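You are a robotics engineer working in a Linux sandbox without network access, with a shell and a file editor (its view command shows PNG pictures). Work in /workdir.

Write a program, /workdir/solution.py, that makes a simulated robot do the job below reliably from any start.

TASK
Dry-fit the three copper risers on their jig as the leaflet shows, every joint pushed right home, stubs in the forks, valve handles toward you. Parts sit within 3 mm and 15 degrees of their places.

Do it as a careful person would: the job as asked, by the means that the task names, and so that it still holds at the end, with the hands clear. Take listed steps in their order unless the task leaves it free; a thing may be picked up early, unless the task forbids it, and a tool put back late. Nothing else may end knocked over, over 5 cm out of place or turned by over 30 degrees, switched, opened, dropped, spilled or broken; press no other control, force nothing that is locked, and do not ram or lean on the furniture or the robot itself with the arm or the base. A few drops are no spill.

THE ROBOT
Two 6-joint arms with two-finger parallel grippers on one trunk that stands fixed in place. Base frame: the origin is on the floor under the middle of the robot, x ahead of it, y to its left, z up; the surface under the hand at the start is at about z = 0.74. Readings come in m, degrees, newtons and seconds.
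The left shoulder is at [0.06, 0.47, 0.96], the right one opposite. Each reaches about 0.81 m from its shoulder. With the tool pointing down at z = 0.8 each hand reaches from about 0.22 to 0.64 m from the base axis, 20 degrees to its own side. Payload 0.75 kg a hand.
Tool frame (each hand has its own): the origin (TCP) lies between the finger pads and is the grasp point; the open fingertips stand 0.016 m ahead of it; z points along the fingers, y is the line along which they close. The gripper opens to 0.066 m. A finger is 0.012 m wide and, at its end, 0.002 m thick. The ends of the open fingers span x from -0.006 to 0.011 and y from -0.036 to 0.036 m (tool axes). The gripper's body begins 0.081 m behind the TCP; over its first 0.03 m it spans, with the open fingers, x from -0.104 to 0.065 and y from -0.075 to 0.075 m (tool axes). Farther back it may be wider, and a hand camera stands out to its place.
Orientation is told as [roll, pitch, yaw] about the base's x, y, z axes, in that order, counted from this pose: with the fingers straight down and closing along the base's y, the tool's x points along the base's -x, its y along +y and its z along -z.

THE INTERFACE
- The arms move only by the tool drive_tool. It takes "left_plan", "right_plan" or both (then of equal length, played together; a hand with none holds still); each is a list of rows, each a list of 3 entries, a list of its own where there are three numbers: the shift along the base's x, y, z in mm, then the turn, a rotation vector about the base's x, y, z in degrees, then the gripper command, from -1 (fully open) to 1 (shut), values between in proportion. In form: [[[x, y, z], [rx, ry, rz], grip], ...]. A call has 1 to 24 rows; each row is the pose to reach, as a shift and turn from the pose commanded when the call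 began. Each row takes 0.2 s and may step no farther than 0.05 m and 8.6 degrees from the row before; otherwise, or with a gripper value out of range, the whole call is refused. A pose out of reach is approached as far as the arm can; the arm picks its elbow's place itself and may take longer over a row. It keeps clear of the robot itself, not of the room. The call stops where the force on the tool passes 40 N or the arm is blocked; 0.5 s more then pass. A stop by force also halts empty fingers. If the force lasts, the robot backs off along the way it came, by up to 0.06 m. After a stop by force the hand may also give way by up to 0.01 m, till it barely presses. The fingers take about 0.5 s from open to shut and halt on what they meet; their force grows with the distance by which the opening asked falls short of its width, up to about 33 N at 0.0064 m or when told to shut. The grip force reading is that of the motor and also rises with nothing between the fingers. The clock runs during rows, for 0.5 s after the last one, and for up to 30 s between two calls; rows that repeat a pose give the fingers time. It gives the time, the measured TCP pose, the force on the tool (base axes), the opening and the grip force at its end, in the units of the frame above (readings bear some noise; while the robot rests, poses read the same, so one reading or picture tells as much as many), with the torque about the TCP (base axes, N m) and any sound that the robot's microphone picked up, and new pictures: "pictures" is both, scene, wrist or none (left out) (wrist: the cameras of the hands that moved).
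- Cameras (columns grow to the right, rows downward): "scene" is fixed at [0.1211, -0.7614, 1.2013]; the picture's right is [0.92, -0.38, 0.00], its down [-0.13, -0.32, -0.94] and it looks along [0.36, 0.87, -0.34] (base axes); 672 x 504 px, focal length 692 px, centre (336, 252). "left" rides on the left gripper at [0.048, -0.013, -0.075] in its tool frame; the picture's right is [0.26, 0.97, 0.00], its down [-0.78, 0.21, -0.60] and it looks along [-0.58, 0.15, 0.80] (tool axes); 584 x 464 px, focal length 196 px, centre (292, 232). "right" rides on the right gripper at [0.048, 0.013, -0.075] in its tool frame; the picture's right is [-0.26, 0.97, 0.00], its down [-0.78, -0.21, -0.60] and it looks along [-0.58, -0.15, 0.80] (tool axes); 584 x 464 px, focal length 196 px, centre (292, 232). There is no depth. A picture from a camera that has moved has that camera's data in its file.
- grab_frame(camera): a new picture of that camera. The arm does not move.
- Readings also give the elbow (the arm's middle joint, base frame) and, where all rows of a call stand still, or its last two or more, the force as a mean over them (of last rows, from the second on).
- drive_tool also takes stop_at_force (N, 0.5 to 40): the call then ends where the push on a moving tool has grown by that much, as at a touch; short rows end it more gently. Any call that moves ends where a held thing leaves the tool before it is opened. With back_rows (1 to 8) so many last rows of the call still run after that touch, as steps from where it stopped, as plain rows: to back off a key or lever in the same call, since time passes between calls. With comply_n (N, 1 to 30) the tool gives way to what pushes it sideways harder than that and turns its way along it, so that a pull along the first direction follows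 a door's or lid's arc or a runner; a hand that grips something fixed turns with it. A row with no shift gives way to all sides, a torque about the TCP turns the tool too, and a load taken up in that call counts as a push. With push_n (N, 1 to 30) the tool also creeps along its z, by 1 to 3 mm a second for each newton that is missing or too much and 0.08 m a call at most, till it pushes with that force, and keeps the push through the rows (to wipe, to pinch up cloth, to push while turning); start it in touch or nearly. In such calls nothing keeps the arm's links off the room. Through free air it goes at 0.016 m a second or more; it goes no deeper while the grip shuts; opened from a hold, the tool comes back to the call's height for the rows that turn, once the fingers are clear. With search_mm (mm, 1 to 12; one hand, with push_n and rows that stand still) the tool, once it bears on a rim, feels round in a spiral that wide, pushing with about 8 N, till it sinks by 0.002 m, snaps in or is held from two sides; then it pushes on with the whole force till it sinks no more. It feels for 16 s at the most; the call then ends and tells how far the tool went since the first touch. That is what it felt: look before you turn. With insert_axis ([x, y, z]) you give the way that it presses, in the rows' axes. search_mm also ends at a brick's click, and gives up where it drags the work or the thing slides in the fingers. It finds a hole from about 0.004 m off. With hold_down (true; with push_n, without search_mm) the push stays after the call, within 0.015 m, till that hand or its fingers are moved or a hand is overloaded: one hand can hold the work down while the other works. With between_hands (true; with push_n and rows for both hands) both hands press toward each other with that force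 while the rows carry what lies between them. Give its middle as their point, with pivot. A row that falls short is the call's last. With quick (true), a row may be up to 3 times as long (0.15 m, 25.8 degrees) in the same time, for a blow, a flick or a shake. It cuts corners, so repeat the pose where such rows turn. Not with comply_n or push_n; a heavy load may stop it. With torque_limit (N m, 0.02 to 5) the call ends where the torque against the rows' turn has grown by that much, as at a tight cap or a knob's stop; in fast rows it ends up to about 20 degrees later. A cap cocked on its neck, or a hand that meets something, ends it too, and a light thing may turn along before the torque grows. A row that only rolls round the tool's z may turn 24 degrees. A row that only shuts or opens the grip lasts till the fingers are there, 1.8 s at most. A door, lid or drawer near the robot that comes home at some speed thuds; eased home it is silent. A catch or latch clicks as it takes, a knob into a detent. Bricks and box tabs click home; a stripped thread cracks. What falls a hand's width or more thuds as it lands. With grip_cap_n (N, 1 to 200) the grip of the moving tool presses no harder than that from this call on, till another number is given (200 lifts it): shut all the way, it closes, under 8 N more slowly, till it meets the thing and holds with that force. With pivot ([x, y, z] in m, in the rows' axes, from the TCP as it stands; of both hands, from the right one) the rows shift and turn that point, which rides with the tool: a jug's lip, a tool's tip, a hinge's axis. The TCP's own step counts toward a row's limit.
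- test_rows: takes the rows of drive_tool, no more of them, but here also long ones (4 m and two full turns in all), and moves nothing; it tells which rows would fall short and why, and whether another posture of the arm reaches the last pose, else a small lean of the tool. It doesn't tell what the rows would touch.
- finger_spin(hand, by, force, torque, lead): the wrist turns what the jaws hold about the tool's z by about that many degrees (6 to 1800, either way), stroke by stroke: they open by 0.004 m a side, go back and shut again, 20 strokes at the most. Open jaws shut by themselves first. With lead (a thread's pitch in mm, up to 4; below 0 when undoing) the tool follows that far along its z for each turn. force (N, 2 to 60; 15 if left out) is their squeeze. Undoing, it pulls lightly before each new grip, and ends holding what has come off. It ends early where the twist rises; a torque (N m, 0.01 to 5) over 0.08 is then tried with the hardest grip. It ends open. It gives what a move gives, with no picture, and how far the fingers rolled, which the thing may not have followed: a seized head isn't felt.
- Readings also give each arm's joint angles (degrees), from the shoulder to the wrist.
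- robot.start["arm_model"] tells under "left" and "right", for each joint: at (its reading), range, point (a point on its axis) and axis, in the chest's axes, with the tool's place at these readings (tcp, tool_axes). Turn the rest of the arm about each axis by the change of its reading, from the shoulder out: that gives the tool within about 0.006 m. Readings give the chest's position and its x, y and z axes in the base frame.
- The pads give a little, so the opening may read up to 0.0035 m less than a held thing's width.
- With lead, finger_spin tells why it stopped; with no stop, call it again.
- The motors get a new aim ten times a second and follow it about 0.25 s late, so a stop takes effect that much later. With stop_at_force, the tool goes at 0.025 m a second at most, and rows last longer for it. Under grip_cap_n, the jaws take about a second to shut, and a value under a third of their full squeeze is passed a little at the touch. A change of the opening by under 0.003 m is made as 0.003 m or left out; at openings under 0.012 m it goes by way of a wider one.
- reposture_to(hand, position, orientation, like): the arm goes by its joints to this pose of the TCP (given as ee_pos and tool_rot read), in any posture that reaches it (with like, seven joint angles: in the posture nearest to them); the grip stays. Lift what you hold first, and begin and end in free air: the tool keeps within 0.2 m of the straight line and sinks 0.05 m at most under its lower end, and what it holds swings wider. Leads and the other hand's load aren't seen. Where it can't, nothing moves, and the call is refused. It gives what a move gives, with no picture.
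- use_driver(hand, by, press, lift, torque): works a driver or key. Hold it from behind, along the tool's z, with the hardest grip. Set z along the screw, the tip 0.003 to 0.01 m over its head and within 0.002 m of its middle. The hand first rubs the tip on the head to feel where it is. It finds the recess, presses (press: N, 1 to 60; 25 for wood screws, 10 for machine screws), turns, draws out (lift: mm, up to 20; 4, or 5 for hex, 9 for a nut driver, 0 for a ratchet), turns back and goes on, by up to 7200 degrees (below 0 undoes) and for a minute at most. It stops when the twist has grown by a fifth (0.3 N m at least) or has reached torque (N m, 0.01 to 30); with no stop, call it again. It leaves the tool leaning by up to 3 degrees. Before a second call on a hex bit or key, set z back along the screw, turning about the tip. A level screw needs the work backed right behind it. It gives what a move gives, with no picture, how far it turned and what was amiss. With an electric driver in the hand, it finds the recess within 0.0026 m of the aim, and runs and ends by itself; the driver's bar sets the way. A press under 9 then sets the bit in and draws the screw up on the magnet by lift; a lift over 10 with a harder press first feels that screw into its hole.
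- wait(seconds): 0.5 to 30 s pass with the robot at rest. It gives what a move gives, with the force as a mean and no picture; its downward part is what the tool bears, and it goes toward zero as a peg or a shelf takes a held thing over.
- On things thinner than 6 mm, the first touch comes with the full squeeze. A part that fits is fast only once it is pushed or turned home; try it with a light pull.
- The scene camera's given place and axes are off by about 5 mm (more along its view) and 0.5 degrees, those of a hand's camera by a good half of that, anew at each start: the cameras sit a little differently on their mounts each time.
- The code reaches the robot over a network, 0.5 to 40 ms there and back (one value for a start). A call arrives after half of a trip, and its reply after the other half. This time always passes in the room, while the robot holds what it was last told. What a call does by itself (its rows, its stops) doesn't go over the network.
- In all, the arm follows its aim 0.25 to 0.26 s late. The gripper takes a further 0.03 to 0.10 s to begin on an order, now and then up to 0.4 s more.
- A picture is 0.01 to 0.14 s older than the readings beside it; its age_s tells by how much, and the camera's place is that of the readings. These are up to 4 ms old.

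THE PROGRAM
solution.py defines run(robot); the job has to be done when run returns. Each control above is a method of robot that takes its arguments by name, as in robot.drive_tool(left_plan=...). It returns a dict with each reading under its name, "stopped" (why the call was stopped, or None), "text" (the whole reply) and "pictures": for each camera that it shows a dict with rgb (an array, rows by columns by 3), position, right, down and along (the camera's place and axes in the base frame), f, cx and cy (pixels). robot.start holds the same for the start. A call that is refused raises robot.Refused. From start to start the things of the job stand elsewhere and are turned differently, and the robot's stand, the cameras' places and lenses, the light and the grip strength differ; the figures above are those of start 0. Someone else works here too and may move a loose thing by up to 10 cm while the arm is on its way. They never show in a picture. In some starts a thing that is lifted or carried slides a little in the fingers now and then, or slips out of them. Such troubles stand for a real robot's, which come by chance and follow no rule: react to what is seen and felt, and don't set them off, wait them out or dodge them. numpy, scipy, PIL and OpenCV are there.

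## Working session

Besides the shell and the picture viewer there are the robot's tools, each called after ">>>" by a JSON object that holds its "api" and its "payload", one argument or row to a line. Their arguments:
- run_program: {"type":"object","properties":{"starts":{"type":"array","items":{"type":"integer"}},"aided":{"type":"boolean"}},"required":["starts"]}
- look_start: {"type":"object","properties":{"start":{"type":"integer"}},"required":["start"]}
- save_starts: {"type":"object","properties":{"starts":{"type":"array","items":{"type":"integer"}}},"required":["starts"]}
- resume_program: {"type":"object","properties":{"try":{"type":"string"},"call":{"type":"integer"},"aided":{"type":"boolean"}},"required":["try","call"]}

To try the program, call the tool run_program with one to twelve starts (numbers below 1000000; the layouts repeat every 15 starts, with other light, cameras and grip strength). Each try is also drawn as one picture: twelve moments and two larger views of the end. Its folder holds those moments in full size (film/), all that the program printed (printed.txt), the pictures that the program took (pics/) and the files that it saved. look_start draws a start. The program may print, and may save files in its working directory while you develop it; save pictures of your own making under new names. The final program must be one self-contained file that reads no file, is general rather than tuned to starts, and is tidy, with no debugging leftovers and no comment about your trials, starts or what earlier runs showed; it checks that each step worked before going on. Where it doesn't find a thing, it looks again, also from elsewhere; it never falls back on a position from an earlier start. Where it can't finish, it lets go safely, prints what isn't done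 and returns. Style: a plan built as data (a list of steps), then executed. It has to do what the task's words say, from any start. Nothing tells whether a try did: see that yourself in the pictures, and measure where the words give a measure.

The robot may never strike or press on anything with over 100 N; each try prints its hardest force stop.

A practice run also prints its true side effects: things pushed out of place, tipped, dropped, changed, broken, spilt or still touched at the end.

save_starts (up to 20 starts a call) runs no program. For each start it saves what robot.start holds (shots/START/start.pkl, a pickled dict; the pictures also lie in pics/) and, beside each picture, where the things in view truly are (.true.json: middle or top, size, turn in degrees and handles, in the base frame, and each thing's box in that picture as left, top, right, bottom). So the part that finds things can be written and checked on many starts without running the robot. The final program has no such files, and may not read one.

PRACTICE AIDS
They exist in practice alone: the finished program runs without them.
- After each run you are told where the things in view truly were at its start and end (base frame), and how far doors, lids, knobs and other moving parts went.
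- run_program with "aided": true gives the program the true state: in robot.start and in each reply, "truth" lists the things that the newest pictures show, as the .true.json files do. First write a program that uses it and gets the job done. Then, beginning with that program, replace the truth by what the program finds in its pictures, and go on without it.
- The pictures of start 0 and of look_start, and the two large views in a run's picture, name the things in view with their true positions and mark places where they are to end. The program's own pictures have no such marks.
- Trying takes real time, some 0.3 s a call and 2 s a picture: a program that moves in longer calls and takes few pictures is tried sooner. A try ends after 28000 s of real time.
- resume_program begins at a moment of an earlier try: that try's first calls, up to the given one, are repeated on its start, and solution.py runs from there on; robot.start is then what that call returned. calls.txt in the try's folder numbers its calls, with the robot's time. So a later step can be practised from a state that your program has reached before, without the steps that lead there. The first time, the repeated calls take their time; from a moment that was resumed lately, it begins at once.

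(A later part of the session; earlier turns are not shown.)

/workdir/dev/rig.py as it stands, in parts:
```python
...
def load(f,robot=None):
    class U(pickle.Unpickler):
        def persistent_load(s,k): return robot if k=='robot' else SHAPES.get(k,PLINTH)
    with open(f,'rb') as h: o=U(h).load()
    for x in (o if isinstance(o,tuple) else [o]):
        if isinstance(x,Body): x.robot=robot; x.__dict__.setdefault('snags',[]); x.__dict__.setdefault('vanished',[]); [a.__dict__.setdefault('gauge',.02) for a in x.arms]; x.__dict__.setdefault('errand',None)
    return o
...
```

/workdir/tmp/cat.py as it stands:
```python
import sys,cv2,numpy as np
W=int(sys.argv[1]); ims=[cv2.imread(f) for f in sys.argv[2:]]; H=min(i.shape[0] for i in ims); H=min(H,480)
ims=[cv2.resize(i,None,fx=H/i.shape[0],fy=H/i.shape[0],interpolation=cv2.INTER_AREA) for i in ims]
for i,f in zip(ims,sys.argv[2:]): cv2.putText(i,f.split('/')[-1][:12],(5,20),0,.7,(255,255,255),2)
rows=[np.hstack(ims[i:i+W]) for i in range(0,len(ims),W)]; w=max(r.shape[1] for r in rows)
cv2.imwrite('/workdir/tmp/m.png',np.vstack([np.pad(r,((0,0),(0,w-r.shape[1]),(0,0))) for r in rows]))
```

```bash
cd /workdir && ls runs/045_start50 | grep -v '^cp\|_m.jpg\|_g.jpg' | tr '\n' ' '; echo; sed -n 476,484p runs/045_start50/calls.txt | cut -c1-330; cat dev/rig.py; python3 tmp/cat.py 1 runs/045_start50/0477_s.jpg runs/045_start54/0490_s.jpg runs/045_start54/0530_s.jpg
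```

```text
0073_s.jpg 0108_s.jpg 0143_s.jpg 0158_s.jpg 0189_s.jpg 0205_s.jpg 0234_s.jpg 0250_s.jpg 0263_s.jpg 0297_s.jpg 0312_s.jpg 0353_s.jpg 0368_s.jpg 0410_s.jpg 0424_s.jpg 0440_s.jpg 0477_s.jpg calls.txt exp.txt film film.png fits log.pkl pics printed.txt solution.py 
476 1032.1 s drive_tool
477 1032.1 s grab_frame
478 1035.1 s drive_tool
479 1037.3 s drive_tool
480 1038.5 s drive_tool
481 1040.6 s drive_tool
482 1046.1 s drive_tool
483 1047.0 s drive_tool
484 1052.1 s drive_tool
import pickle,sys,time,traceback,os
import numpy as np, cv2
import sol
from sol import *
np.set_printoptions(suppress=True,linewidth=220,precision=2)
SHAPES={**KINDS,**{k:v for k,v in vars(sol).items() if isinstance(v,Shape)},**{f'n{i}':v for i,v in enumerate(NEIGHBOURS)},'f0':FINGERS[0],'f1':FINGERS[1]}
NAMES={id(v):k for k,v in SHAPES.items()}
def dump(o,f):
    class P(pickle.Pickler):
        def persistent_id(s,x): return 'robot' if isinstance(x,Spy) else NAMES.get(id(x))
    with open(f,'wb') as h: P(h).dump(o)
def load(f,robot=None):
    class U(pickle.Unpickler):
        def persistent_load(s,k): return robot if k=='robot' else SHAPES.get(k,PLINTH)
    with open(f,'rb') as h: o=U(h).load()
    for x in (o if isinstance(o,tuple) else [o]):
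        if isinstance(x,Body): x.robot=robot; x.__dict__.setdefault('snags',[]); x.__dict__.setdefault('vanished',[]); [a.__dict__.setdefault('gauge',.02) for a in x.arms]; x.__dict__.setdefault('errand',None)
    return o
def _state(v): return {k:x for k,x in v.__dict__.items() if k not in('tones','unscreened','colours')}
Thing.landmark=property(lambda t:t.name in('jig','flange'),lambda t,v:None)
View.__getstate__=_state
class Spy:
    "logs every call"
    def __init__(s,robot):
        s.robot=robot; s.Refused=robot.Refused; s.start=robot.start; s.t0=time.time()
        s.n=0; s.last=s.start; s.seen=s.start.get('truth',[]); s.out=open('exp.txt','w'); s.log=[]
    def __getattr__(s,name):
        def call(**k):
            r=getattr(s.robot,name)(**k); s.n+=1; s.seen=r.get('truth') or s.seen
            s.log.append((name,k,{a:b for a,b in r.items() if a!='pictures'}))
            if 'left_ee_pos' in r: s.last=r
            snd=[l for l in r['text'].split('\n') if any(w in l for w in ('sound','click','thud','heard','stopped','reach','left the'))]
            if snd: s.say('   !!',snd)
            return r
        return call
    def say(s,*a): print(f'[{s.n} {time.time()-s.t0:.0f}s]',*a,file=s.out,flush=True)
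    def truth(s,name,p):
        T=[t for t in s.seen if name in t['name']]
        if not T: return None
        t=min(T,key=lambda t:np.linalg.norm(np.array(t['centre'])-p)); return t['centre'],t['tilt'],t['yaw']
    def save(s,o,name): dump(o,f'{name}.pkl'); s.say('checkpoint',name)
    def close(s): pickle.dump(s.log,open('log.pkl','wb')); s.out.close()
def draw(v,things,scale=2,col=(0,255,255)):
    im=cv2.resize(v.rgb[...,::-1],None,fx=scale,fy=scale,interpolation=cv2.INTER_CUBIC)
    for t in things:
        e=(t.landmark or isinstance(t.shape,Kind)) and v.edges(t,things,1,1.5*MM)
        if e:
            for u in ((v.pixels(e[0])+.5)*scale).astype(int): im[u[1],u[0]]=col
    return im
def crop(v,things,P,size=130,scale=4):
    u=np.clip(v.pixels(P).astype(int)-size//2,0,[584-size,464-size])*scale
    return draw(v,things,scale)[u[1]:u[1]+size*scale,u[0]:u[0]+size*scale]
def sheet(ims,cols,out='/workdir/tmp/m.png',scale=1):
    ims=list(ims)
    while len(ims)%cols: ims.append(np.zeros_like(ims[0]))
    cv2.imwrite(out,cv2.resize(np.vstack([np.hstack(ims[i:i+cols]) for i in range(0,len(ims),cols)]),None,fx=scale,fy=scale,interpolation=cv2.INTER_AREA))
def full(v,things,scale=1.3):
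    im=cv2.resize(v.rgb[...,::-1],None,fx=scale,fy=scale,interpolation=cv2.INTER_CUBIC)
    for t in things:
        e=(t.landmark or isinstance(t.shape,Kind)) and v.edges(t,things,1,2.5*MM)
        if e:
            for u in ((v.pixels(e[0])+.5)*scale).astype(int): im[u[1]:u[1]+2,u[0]:u[0]+2]=(255,255,0) if t.landmark else (255,0,255)
    return im
def rel(j,p): return (apply(inv(j.jig.T),p)/MM).round().astype(int).tolist()
def tool(T):
    z=T[:3,2]; az=np.arctan2(z[1],z[0]); tilt=np.arccos(-z[2]); R=leaning(az,tilt,0).T@T[:3,:3]
    return f"az{az/DEG:.0f}/t{tilt/DEG:.0f}/r{np.arctan2(R[1,0],R[0,0])/DEG:.0f}"
def told(j,part,m):
    g=part.shape.grasps[m.grasp]; v=m.visits[-1]
    return f"{part.name}@{rel(j,part.middle)[:2]} {m.arm.name[0].upper()} c{m.cost:.1f} hold{(g.middle/MM).round().astype(int).tolist()} d{norm(g.middle-g.tool[:3,3])/MM:.0f} "+' > '.join(tool(v.tool) for v in m.visits)+(f' STAGE{rel(j,apply(v.pose,part.shape.middle))}' if len(v.way)<=2 else '')+''.join(f' BLOCK {b.name}' for v in m.visits for b in v.blockers)
```

View /workdir/tmp/m.png

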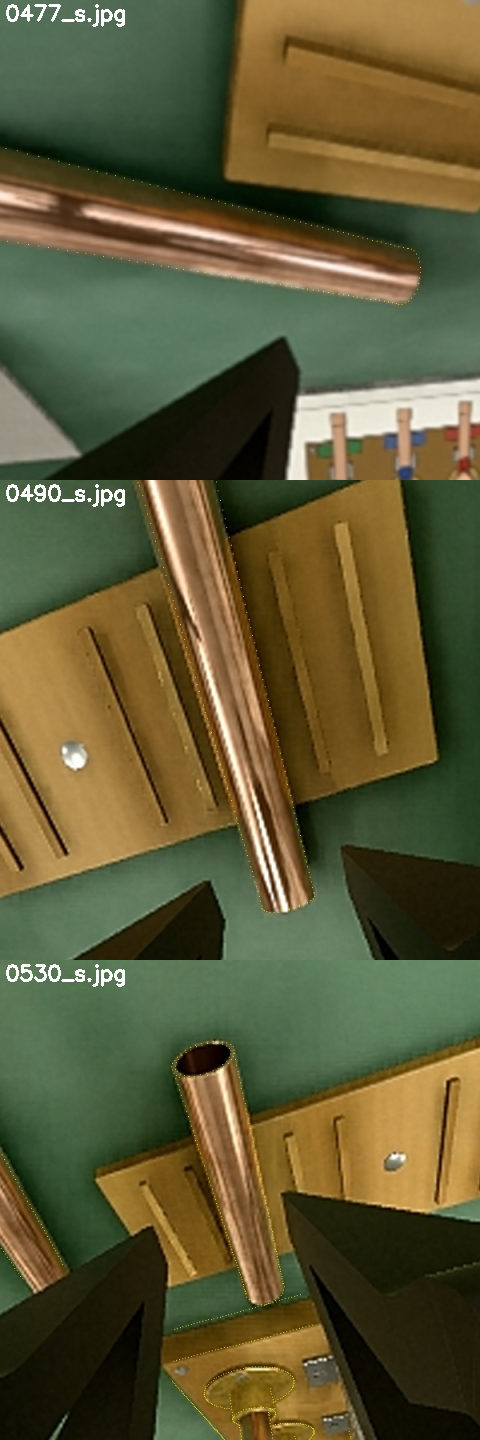

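```bash
cd /workdir && cat > tmp/lg.py <<'E'
import pickle,sys
run,a,b=sys.argv[1],int(sys.argv[2]),int(sys.argv[3]); side=sys.argv[4] if len(sys.argv)>4 else 'right'
L=pickle.load(open(f'/workdir/runs/{run}/log.pkl','rb'))
for i in range(a,b+1):
    n,k,r=L[i-1]
    if n!='drive_tool':
        print(i,n,[(t['name'][:10],t['centre'],t['tilt'],t['yaw']) for t in r.get('truth',[]) if 'long' in t['name']]); continue
    p=k.get(side+'_plan')
    print(i,len(p) if p else 0,p and [round(x,1) for x in p[-1][0]],p and round(p[-1][2],2),r[side+'_ee_pos'],r[side+'_tool_rot'],r[side+'_wrist_force'],r[side+'_width'],r[side+'_grasp_force'],r[side+'_joint angles'],r['stopped'] or '')
E
python3 tmp/lg.py 045_start50 474 483; python3 tmp/lg.py 045_start54 488 495; python3 tmp/lg.py 045_start54 528 540
```

```text
474 0 None None [0.5303, 0.036, 0.8776] [-62.5, -25.6, 164.7] [0.2, 0.2, -0.5] 0.0275 0.0 [35.1, 57.6, 0.0, 53.8, 75.6, 47.9, -159.0] 
475 2 [0.0, 0.0, 0.0] -0.35 [0.5303, 0.036, 0.8777] [-62.5, -25.6, 164.7] [-1.4, -0.5, 0.3] 0.0447 0.0 [35.1, 57.6, 0.0, 53.8, 75.6, 47.9, -159.0] 
476 24 [134.1, -180.0, -91.4] -0.35 [0.6617, -0.1433, 0.7852] [0.2, -38.6, 34.5] [5.7, 2.5, -1.1] 0.0447 0.1 [27.1, 58.7, 0.0, 55.5, 10.5, 27.8, -15.2] 
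477 grab_frame [('long cut t', [0.677, -0.165, 0.748], 90, -11.0), ('long cut t', [0.586, 0.131, 0.845], 91, 89.0), ('long cut t', [0.586, 0.05, 0.845], 91, -83.0)]
478 12 [21.5, 14.2, -29.3] -0.35 [0.6821, -0.1322, 0.756] [-0.3, -37.9, 33.5] [-9.2, -6.3, 1.0] 0.0447 0.0 [27.5, 69.3, 0.0, 39.5, 6.1, 33.5, -9.9] 
479 8 [-2.1, 1.1, -3.1] -0.35 [0.6805, -0.1307, 0.754] [-0.1, -38.1, 34.1] [0.4, 0.4, 0.2] 0.0447 0.0 [27.6, 69.3, 0.0, 40.1, 7.3, 33.0, -11.3] 
480 2 [0.0, 0.0, 0.0] 1.0 [0.6892, -0.1414, 0.7573] [-0.2, -39.1, 33.0] [12.4, 3.5, -0.4] 0.0165 25.3 [26.5, 69.1, 0.0, 40.2, 7.3, 32.1, -11.3] 
481 12 [6.6, -8.3, 50.2] 1.0 [0.6884, -0.1422, 0.7819] [-0.3, -38.9, 33.0] [0.4, -0.4, 0.7] 0.0 19.1 [26.5, 65.9, 0.0, 41.7, 6.8, 33.9, -10.8] stopped in row 6 (right hand): the held thing left the tool; the commanded pose is now the measured one
482 24 [-316.5, -330.2, 347.0] 1.0 [0.3793, -0.4692, 1.1432] [-0.3, -19.9, -0.1] [3.7, -0.4, 2.9] 0.0 19.4 [0.4, -19.0, 0.0, 95.9, -0.4, 83.2, 0.4] 
483 2 [0.1, 0.0, 0.0] 1.0 [0.3792, -0.4692, 1.1431] [-0.3, -19.9, -0.1] [3.2, -0.4, 2.9] 0.0 19.7 [0.4, -19.0, 0.0, 95.9, -0.4, 83.2, 0.4] 
488 2 [0.0, 0.0, 0.0] 0.18 [0.3839, -0.4676, 1.1265] [-0.7, -21.5, 1.6] [1.7, 0.0, 1.7] 0.0276 0.1 [0.6, -19.7, 0.0, 100.2, -0.4, 78.1, -0.8] 
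489 22 [235.9, 187.6, -311.8] 0.18 [0.6142, -0.2828, 0.8045] [2.0, 8.9, -91.6] [-1.0, -0.6, -0.6] 0.0276 0.0 [16.0, 55.0, 0.0, 50.8, 8.5, 69.8, 105.0] 
490 grab_frame [('long cut t', [0.69, -0.271, 0.748], 90, -11.0), ('long cut t', [0.613, -0.246, 0.754], 90, 178.0), ('long cut t', [0.586, -0.05, 0.845], 91, -96.0)]
491 11 [-0.7, 7.4, -39.3] 0.18 [0.6121, -0.2768, 0.765] [1.8, 8.8, -91.1] [5.3, 2.2, -0.9] 0.0276 0.1 [16.6, 58.6, 0.0, 51.4, 8.6, 65.7, 104.5] 
492 4 [-0.4, 1.3, 0.2] 0.18 [0.6128, -0.2752, 0.7651] [2.0, 9.3, -91.2] [11.0, 2.7, -1.7] 0.0276 0.1 [16.6, 58.6, 0.0, 51.4, 9.1, 65.4, 104.5] 
493 2 [0.0, 0.0, 0.0] 1.0 [0.612, -0.2759, 0.765] [1.8, 9.1, -91.3] [1.1, -0.3, 0.2] 0.0146 32.6 [16.6, 58.6, 0.0, 51.5, 8.9, 65.5, 104.7] 
494 11 [-1.3, -1.0, 44.8] 1.0 [0.612, -0.2763, 0.8089] [1.9, 8.9, -91.7] [8.2, 1.1, 1.0] 0.0 25.7 [16.6, 54.5, 0.0, 50.9, 8.4, 70.1, 105.9] stopped in row 7 (right hand): the held thing left the tool; the commanded pose is now the measured one
495 23 [-228.2, -191.3, 325.4] 1.0 [0.3886, -0.4649, 1.1444] [0.4, -21.1, 1.7] [1.3, 1.3, 0.5] 0.0 26.0 [0.3, -17.9, 0.0, 95.0, 0.9, 81.9, -1.4] 
528 2 [0.0, 0.0, 0.0] 0.18 [0.3881, -0.466, 1.1431] [0.4, -21.1, 1.4] [3.6, -0.8, 2.2] 0.027 0.1 [0.2, -18.1, 0.0, 95.4, 0.9, 81.6, -1.3] 
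529 20 [237.7, 181.1, -314.1] 0.18 [0.6191, -0.2862, 0.8161] [-0.4, -18.8, 87.3] [-5.3, -1.1, -0.5] 0.027 0.0 [12.2, 54.4, 0.0, 51.3, 19.1, 70.0, -81.0] 
530 grab_frame [('long cut t', [0.69, -0.271, 0.748], 90, -11.0), ('long cut t', [0.618, -0.25, 0.754], 90, 176.0), ('long cut t', [0.586, -0.05, 0.845], 91, -96.0)]
531 21 [1.7, 14.3, -36.5] 0.18 [0.6191, -0.2732, 0.7784] [-0.6, -19.0, 88.0] [-4.5, -0.8, -0.3] 0.027 0.0 [13.4, 58.5, 0.0, 50.8, 19.8, 66.2, -81.9] 
532 19 [0.5, -0.3, 0.9] 0.18 [0.6228, -0.273, 0.7836] [-1.3, -19.1, 87.9] [3.1, 0.8, -0.8] 0.027 0.1 [13.4, 58.4, 0.0, 49.8, 19.6, 66.5, -81.5] 
533 21 [1.6, 1.1, 5.7] 0.18 [0.6207, -0.2726, 0.7844] [-0.3, -19.0, 87.8] [-7.6, -1.5, -0.5] 0.027 0.2 [13.4, 58.6, 0.0, 49.2, 19.6, 67.8, -81.2] 
534 21 [-1.8, -0.7, -6.1] 0.18 [0.6207, -0.273, 0.781] [-0.8, -19.0, 87.8] [-2.0, -1.8, -0.9] 0.027 0.1 [13.4, 58.5, 0.0, 50.3, 19.7, 66.5, -81.4] 
535 20 [0.2, 0.2, 0.9] 0.18 [0.6201, -0.2721, 0.7801] [-0.8, -19.3, 87.6] [2.2, 0.2, -0.8] 0.027 0.0 [13.4, 58.4, 0.0, 50.7, 20.0, 66.0, -81.6] 
536 2 [0.0, 0.0, 0.0] 1.0 [0.6198, -0.2729, 0.7805] [-0.5, -19.0, 87.0] [-0.8, -0.6, -1.0] 0.0 26.2 [13.4, 58.3, 0.0, 50.6, 19.8, 66.3, -80.9] 
537 3 [3.1, 0.9, 14.2] 1.0 [0.6253, -0.2727, 0.8026] [-0.1, -18.6, 87.3] [-13.2, -3.9, 1.8] 0.0 26.2 [13.4, 58.6, 0.0, 45.6, 18.8, 71.4, -79.3] 
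538 2 [0.0, 0.0, 0.0] 0.18 [0.6257, -0.2725, 0.8022] [0.1, -18.6, 87.4] [-13.6, -3.5, 1.4] 0.027 0.0 [13.4, 58.9, 0.0, 45.0, 18.8, 71.8, -79.3] 
539 20 [5.2, -11.2, 63.0] 0.18 [0.6319, -0.2804, 0.855] [0.9, -18.6, 88.3] [13.3, 3.3, -0.6] 0.027 0.1 [12.4, 58.8, 0.0, 35.0, 18.3, 82.8, -77.8] 
540 19 [-248.2, -185.5, 272.0] 0.18 [0.3885, -0.4663, 1.1426] [0.6, -21.0, 1.4] [1.0, 0.7, 0.5] 0.027 0.0 [0.0, -17.9, 0.0, 95.3, 1.1, 81.7, -1.5] 
```

```bash
cd /workdir && cat > tmp/stops.py <<'E'
import pickle,sys,glob,numpy as np
for f in sorted(glob.glob('/workdir/runs/*/log.pkl')):
    try: L=pickle.load(open(f,'rb'))
    except Exception as e: continue
    for i,row in enumerate(L):
        r=row[2]
        if isinstance(r,dict) and r.get('stopped'):
            side='right' if 'right' in r['stopped'] else 'left'
            def park(rng):
                for j in rng:
                    q=L[j][2].get(side+'_joint angles')
                    if q and np.abs(np.array(q)-[0,-20,0,100,0,80,0]).max()<7: return j+1,L[j][2][side+'_ee_pos']
            print(f.split('/')[-2],i+1,r['stopped'][:130],'| before',park(range(i,-1,-1)),'after',park(range(i+1,len(L))))
L=pickle.load(open('/workdir/runs/045_start54/log.pkl','rb'))
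print(L[493][2]['text']); print([x[0] for x in L[493][1]['right_plan']])
E
python3 tmp/stops.py | cut -c1-290
```

```text
  File "/workdir/tmp/stops.py", line 6, in <module>
    r=row[2]
      ~~~^^^
KeyError: 2
```

```bash
cd /workdir && sed -i 's/    for i,row in enumerate(L):/    if not L or not isinstance(L,list) or not isinstance(L[0],tuple) or len(L[0])<3: continue\n    for i,row in enumerate(L):/' tmp/stops.py && python3 tmp/stops.py | cut -c1-290
```

```text
040_start13 369 stopped in row 5 (right hand): the held thing left the tool; the commanded pose is now the measured one | before (242, [0.3802, -0.4708, 1.1268]) after (381, [0.3844, -0.4692, 1.1429])
044_start39 104 stopped in row 1 (right hand): the held thing left the tool; the commanded pose is now the measured one | before (96, [0.3846, -0.4684, 1.1282]) after (109, [0.3854, -0.4662, 1.1478])
044_start39 256 stopped in row 6 (right hand): the force on the tool passed its limit at 40 N (the readings are from after the stop); the commande | before (139, [0.3861, -0.4671, 1.1498]) after (353, [0.3897, -0.4633, 1.1473])
045_start50 481 stopped in row 6 (right hand): the held thing left the tool; the commanded pose is now the measured one | before (446, [0.3719, -0.473, 1.1219]) after (482, [0.3793, -0.4692, 1.1432])
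045_start54 494 stopped in row 7 (right hand): the held thing left the tool; the commanded pose is now the measured one | before (488, [0.3839, -0.4676, 1.1265]) after (495, [0.3886, -0.4649, 1.1444])
clock: 1089.0
left_ee_pos: [0.3737, 0.4754, 1.1254]
left_tool_rot: [0.2, -18.9, 5.2]
left_wrist_force: [0.1, 0.5, -0.3]
left_torque: [0.0, 0.02, -0.01]
left_width: 0.0294
left_grasp_force: 0.1
left_joint angles: [0.3, -19.9, 0.0, 99.9, -2.0, 81.3, 5.4]
left_elbow: [0.014, 0.4699, 1.262]
right_ee_pos: [0.612, -0.2763, 0.8089]
right_tool_rot: [1.9, 8.9, -91.7]
right_wrist_force: [8.2, 1.1, 1.0]
right_torque: [0.02, 0.03, 0.02]
right_width: 0.0
right_grasp_force: 25.7
right_joint angles: [16.6, 54.5, 0.0, 50.9, 8.4, 70.1, 105.9]
right_elbow: [0.3271, -0.3899, 1.0859]
right joints allow a turn about the tool's z of: [70.0, -280.0]
chest position: [-0.0001, 0.0001, 0.96]
chest axes: [[1.0, 0.0, 0.0], [0.0, 1.0, 0.0], [0.0, 0.0, 1.0]]
stopped in row 7 (right hand): the held thing left the tool; the commanded pose is now the measured one
[[2.164414108185353, 0.18859783606750558, 5.849721387153228], [3.9933666837180803, 0.3380959381926729, 10.935152487008715], [3.65563276512193, 0.24109157477802956, 18.697834305814396], [3.1529071952405285, 0.0981562215173204, 30.342290175479068], [2.630369826511769, -0.05119993785257515, 4
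```

```bash
cd /workdir && ls shots | tr '\n' ' '; python3 - <<'E'
import pickle,glob
for run in ['045_start50','045_start54','044_start39','042_start24']:
    L=pickle.load(open(f'/workdir/runs/{run}/log.pkl','rb'))
    seen={}
    for i,(n,k,r) in enumerate(L):
        for t in r.get('truth') or []:
            if 'long' in t['name']:
                key=(tuple(round(c/0.006) for c in t['centre']))
                if key not in seen and t['centre'][2]<0.76: seen[key]=1; print(run,i+1,t['name'],t['centre'],t['tilt'],t['yaw'])
E
ls runs/045_start50/film; grep -h 'take long' runs/04[245]*/exp.txt | cut -d']' -f2- | cut -c1-130 | head -70
```

```text
0 1 10 11 12 13 14 2 3 4 5 6 7 8 9 045_start50 1 long cut tube [0.677, -0.165, 0.748] 90 -11.0
045_start50 1 long cut tube [0.59, -0.14, 0.754] 90 0.0
045_start50 1 long cut tube [0.526, -0.142, 0.754] 90 14.0
045_start50 358 long cut tube [0.376, -0.132, 0.751] 91 -127.0
045_start50 430 long cut tube [0.376, -0.129, 0.753] 90 -129.0
045_start50 433 long cut tube [0.374, -0.133, 0.748] 90 51.0
045_start50 478 long cut tube [0.669, -0.164, 0.748] 90 -11.0
045_start50 480 long cut tube [0.665, -0.176, 0.748] 90 -30.0
045_start50 481 long cut tube [0.719, -0.205, 0.748] 90 -17.0
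045_start54 1 long cut tube [0.69, -0.271, 0.748] 90 -11.0
045_start54 1 long cut tube [0.613, -0.246, 0.754] 90 178.0
045_start54 1 long cut tube [0.493, -0.235, 0.748] 90 -5.0
045_start54 494 long cut tube [0.618, -0.25, 0.754] 90 176.0
044_start39 1 long cut tube [0.69, -0.271, 0.748] 90 -11.0
044_start39 1 long cut tube [0.613, -0.246, 0.754] 90 178.0
044_start39 1 long cut tube [0.493, -0.235, 0.748] 90 -5.0
042_start24 1 long cut tube [0.69, -0.271, 0.748] 90 -11.0
042_start24 1 long cut tube [0.613, -0.246, 0.754] 90 178.0
042_start24 1 long cut tube [0.493, -0.235, 0.748] 90 -5.0
042_start24 475 long cut tube [0.386, 0.099, 0.749] 90 150.0
00_0s.png
01_44s.png
02_83s.png
03_127s.png
04_196s.png
05_287s.png
06_456s.png
07_632s.png
08_823s.png
09_969s.png
10_1139s.png
11_1265s.png
 take long tube@[-113, -66] R c6.3 hold[0, 0, 61] d12 az87/t30/r-180 > az10/t30/r-168
 take long tube@[-155, -106] R c6.2 hold[0, 0, 47] d12 az-101/t0/r-0 > az-40/t0/r0 STAGE[-170, -80, -10]
 take long tube@[-169, -80] L c5.5 hold[0, 0, 54] d12 az-40/t20/r-180 > az-0/t20/r179
 take long tube@[68, -201] R c6.7 hold[0, 0, 54] d12 az53/t14/r134 > az30/t11/r-149
 take long tube@[-149, -184] L c5.7 hold[0, 0, 54] d12 az-90/t21/r-180 > az0/t20/r180
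 take long tube@[-28, -198] R c6.6 hold[0, 0, 82] d12 az50/t14/r133 > az41/t10/r180 STAGE[-150, -30, -10]
 take long tube@[-149, -30] L c5.0 hold[0, 0, 54] d12 az41/t20/r-180 > az0/t20/r180
 take long tube@[-147, -33] L c4.9 hold[0, 0, 54] d12 az41/t20/r-180 > az0/t20/r180
 take long tube@[27, -194] R c12.3 hold[0, 0, 89] d12 az90/t10/r-0 > az50/t15/r51
 take long tube@[-55, -190] R c7.4 hold[0, 0, 61] d12 az90/t20/r-180 > az17/t21/r-163
 take long tube@[-6, -189] R c6.5 hold[0, 0, 47] d12 az91/t0/r-180 > az141/t0/r180 STAGE[-190, -20, -10]
 take long tube@[-190, -19] L c5.4 hold[0, 0, 54] d12 az-39/t20/r-180 > az1/t20/r-180
 take long tube@[-103, -190] R c5.9 hold[0, 0, 54] d12 az90/t9/r-180 > az1/t10/r-179
 take long tube@[13, -202] R c7.3 hold[0, 0, 61] d12 az74/t20/r180 > az17/t20/r-162
 take long tube@[-104, -191] R c7.8 hold[0, 0, 89] d12 az-90/t0/r-0 > az140/t1/r-0 STAGE[-170, -50, -10]
 take long tube@[-170, -49] L c6.3 hold[0, 0, 61] d12 az-40/t9/r-180 > az-31/t11/r148
 take long tube@[98, -188] R c11.1 hold[0, 0, 54] d12 az-19/t30/r-180 > az0/t29/r-180
 take long tube@[-130, -265] R c6.1 hold[0, 0, 54] d12 az157/t10/r-180 > az1/t9/r-179
 take long tube@[-153, -186] R c7.1 hold[0, 0, 61] d12 az-96/t31/r-180 > az9/t31/r-168
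 take long tube@[-32, -196] R c9.6 hold[0, 0, 82] d12 az86/t18/r-0 > az59/t20/r-0 STAGE[-260, 150, -10]
 take long tube@[-258, 150] L c7.9 hold[0, 0, 61] d12 az59/t40/r-180 > az-8/t41/r171
 take long tube@[45, -221] R c11.1 hold[0, 0, 75] d12 az33/t14/r-46 > az29/t12/r30
 take long tube@[79, -156] R c7.7 hold[0, 0, 61] d12 az60/t22/r152 > az-1/t20/r179
 take long tube@[-133, -180] R c10.8 hold[0, 0, 82] d12 az-91/t21/r-0 > az15/t21/r16
 take long tube@[-116, -69] R c8.4 hold[0, 0, 61] d12 az12/t10/r85 > az-28/t0/r-28
 take long tube@[-34, -193] R c10.0 hold[0, 0, 61] d12 az91/t20/r-180 > az41/t26/r-136
 take long tube@[-102, -206] R c7.0 hold[0, 0, 75] d12 az-175/t10/r-87 > az161/t0/r0 STAGE[-220, -30, -10]
 take long tube@[-220, -30] L c5.8 hold[0, 0, 54] d12 az-19/t20/r-180 > az-16/t21/r163
 take long tube@[80, -234] R c11.3 hold[0, 0, 75] d12 az15/t14/r-46 > az32/t11/r32
 take long tube@[-103, -190] R c9.6 hold[0, 0, 61] d12 az90/t20/r-180 > az41/t27/r-136
 take long tube@[-32, -198] R c8.0 hold[0, 0, 82] d12 az4/t10/r90 > az120/t0/r180 STAGE[-240, -170, -10]
 take long tube@[-241, -170] L c6.7 hold[0, 0, 61] d12 az-60/t40/r-180 > az0/t40/r180
 take long tube@[73, -173] R c12.8 hold[0, 0, 54] d12 az61/t30/r0 > az0/t30/r-0
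 take long tube@[-7, -189] R c7.6 hold[0, 0, 61] d12 az91/t20/r-180 > az16/t21/r-163
 take long tube@[-103, -190] R c6.7 hold[0, 0, 47] d12 az-90/t1/r-180 > az-40/t0/r-180 STAGE[-190, -20, -10]
 take long tube@[-190, -19] L c5.4 hold[0, 0, 54] d12 az-40/t20/r-180 > az1/t20/r-180
 take long tube@[-54, -190] R c6.2 hold[0, 0, 54] d12 az89/t9/r-180 > az1/t10/r-180
 take long tube@[13, -203] R c7.5 hold[0, 0, 61] d12 az74/t20/r-180 > az17/t20/r-162
 take long tube@[-103, -191] R c7.8 hold[0, 0, 89] d12 az180/t10/r90 > az140/t1/r180 STAGE[-170, -50, -10]
 take long tube@[-170, -50] L c6.3 hold[0, 0, 61] d12 az-40/t9/r-180 > az-31/t11/r149
 take long tube@[98, -188] R c11.1 hold[0, 0, 54] d12 az-20/t30/r-180 > az0/t29/r-179
 take long tube@[-134, -180] R c9.1 hold[0, 0, 82] d12 az-90/t10/r-0 > az30/t12/r31
 take long tube@[79, -156] R c11.7 hold[0, 0, 61] d12 az71/t30/r-0 > az10/t31/r12
 take long tube@[-102, -12] R c16.8 hold[0, 0, 54] d12 az79/t22/r-28 > az-0/t20/r-0
 take long tube@[-113, -66] R c6.3 hold[0, 0, 61] d12 az87/t30/r-180 > az10/t30/r-168
 take long tube@[-156, -106] R c6.3 hold[0, 0, 40] d12 az-101/t0/r0 > az160/t0/r-0 STAGE[-160, -60, -10]
 take long tube@[-159, -61] L c5.5 hold[0, 0, 54] d12 az-20/t20/r-180 > az-0/t20/r180
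 take long tube@[68, -201] R c6.6 hold[0, 0, 54] d12 az53/t14/r134 > az31/t11/r-149
 take long tube@[-149, -184] L c5.5 hold[0, 0, 54] d12 az-90/t21/r-180 > az0/t20/r180
 take long tube@[-27, -198] R c6.3 hold[0, 0, 82] d12 az-1/t10/r85 > az-79/t0/r0 STAGE[-170, -170, -10]
 take long tube@[-170, -171] L c5.0 hold[0, 0, 54] d12 az-79/t20/r-180 > az0/t20/r180
 take long tube@[28, -193] R c8.3 hold[0, 0, 89] d12 az-0/t10/r-91 > az-79/t0/r0 STAGE[-170, -170, -10]
 take long tube@[-170, -171] L c5.5 hold[0, 0, 54] d12 az-79/t20/r-180 > az-16/t21/r163
 take long tube@[-145, -182] R c6.9 hold[0, 0, 61] d12 az72/t0/r0 > az139/t0/r180 STAGE[-200, -190, -10]
 take long tube@[-200, -189] L c5.9 hold[0, 0, 61] d12 az-41/t30/r-180 > az-0/t30/r-180
 take long tube@[-37, -195] R c6.8 hold[0, 0, 89] d12 az47/t14/r-45 > az79/t10/r0 STAGE[-250, -20, -10]
 take long tube@[-249, -20] L c5.2 hold[0, 0, 54] d12 az-101/t20/r-180 > az-0/t20/r-179
 take long tube@[-245, -20] L c5.1 hold[0, 0, 54] d12 az-101/t20/r180 > az-0/t20/r-179
 take long tube@[68, -215] R c16.1 hold[0, 0, 54] d12 az24/t30/r0 > az20/t32/r23
 take long tube@[-120, -192] R c8.4 hold[0, 0, 54] d12 az1/t10/r-91 > az-39/t0/r180 STAGE[-270, -180, -10]
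 take long tube@[-269, -180] L c7.5 hold[0, 0, 61] d12 az-39/t30/r-180 > az-10/t31/r168
 take long tube@[-55, -191] R c7.9 hold[0, 0, 89] d12 az-1/t20/r89 > az-39/t0/r180 STAGE[-270, -180, -10]
 take long tube@[-56, -191] R c7.9 hold[0, 0, 89] d12 az27/t22/r-66 > az141/t10/r0 STAGE[-270, -180, -10]
 take long tube@[-269, -180] L c6.3 hold[0, 0, 61] d12 az-39/t30/r-180 > az1/t30/r-180
 take long tube@[31, -216] R c18.9 hold[0, 0, 89] d12 az34/t40/r-0 > az161/t40/r-0 STAGE[-270, -180, -10]
 take long tube@[-145, -199] R c7.3 hold[0, 0, 61] d12 az-88/t20/r-180 > az17/t21/r-162
 take long tube@[-27, -190] R c6.9 hold[0, 0, 89] d12 az177/t10/r-87 > az160/t0/r-0 STAGE[-150, -10, -10]
 take long tube@[-150, -10] L c5.5 hold[0, 0, 61] d12 az-20/t20/r-180 > az1/t20/r-179
 take long tube@[41, -198] R c5.2 hold[0, 0, 54] d12 az92/t10/r-180 > az2/t10/r-178
 take long tube@[-153, -185] R c7.1 hold[0, 0, 61] d12 az-96/t30/r-180 > az10/t31/r-168
```

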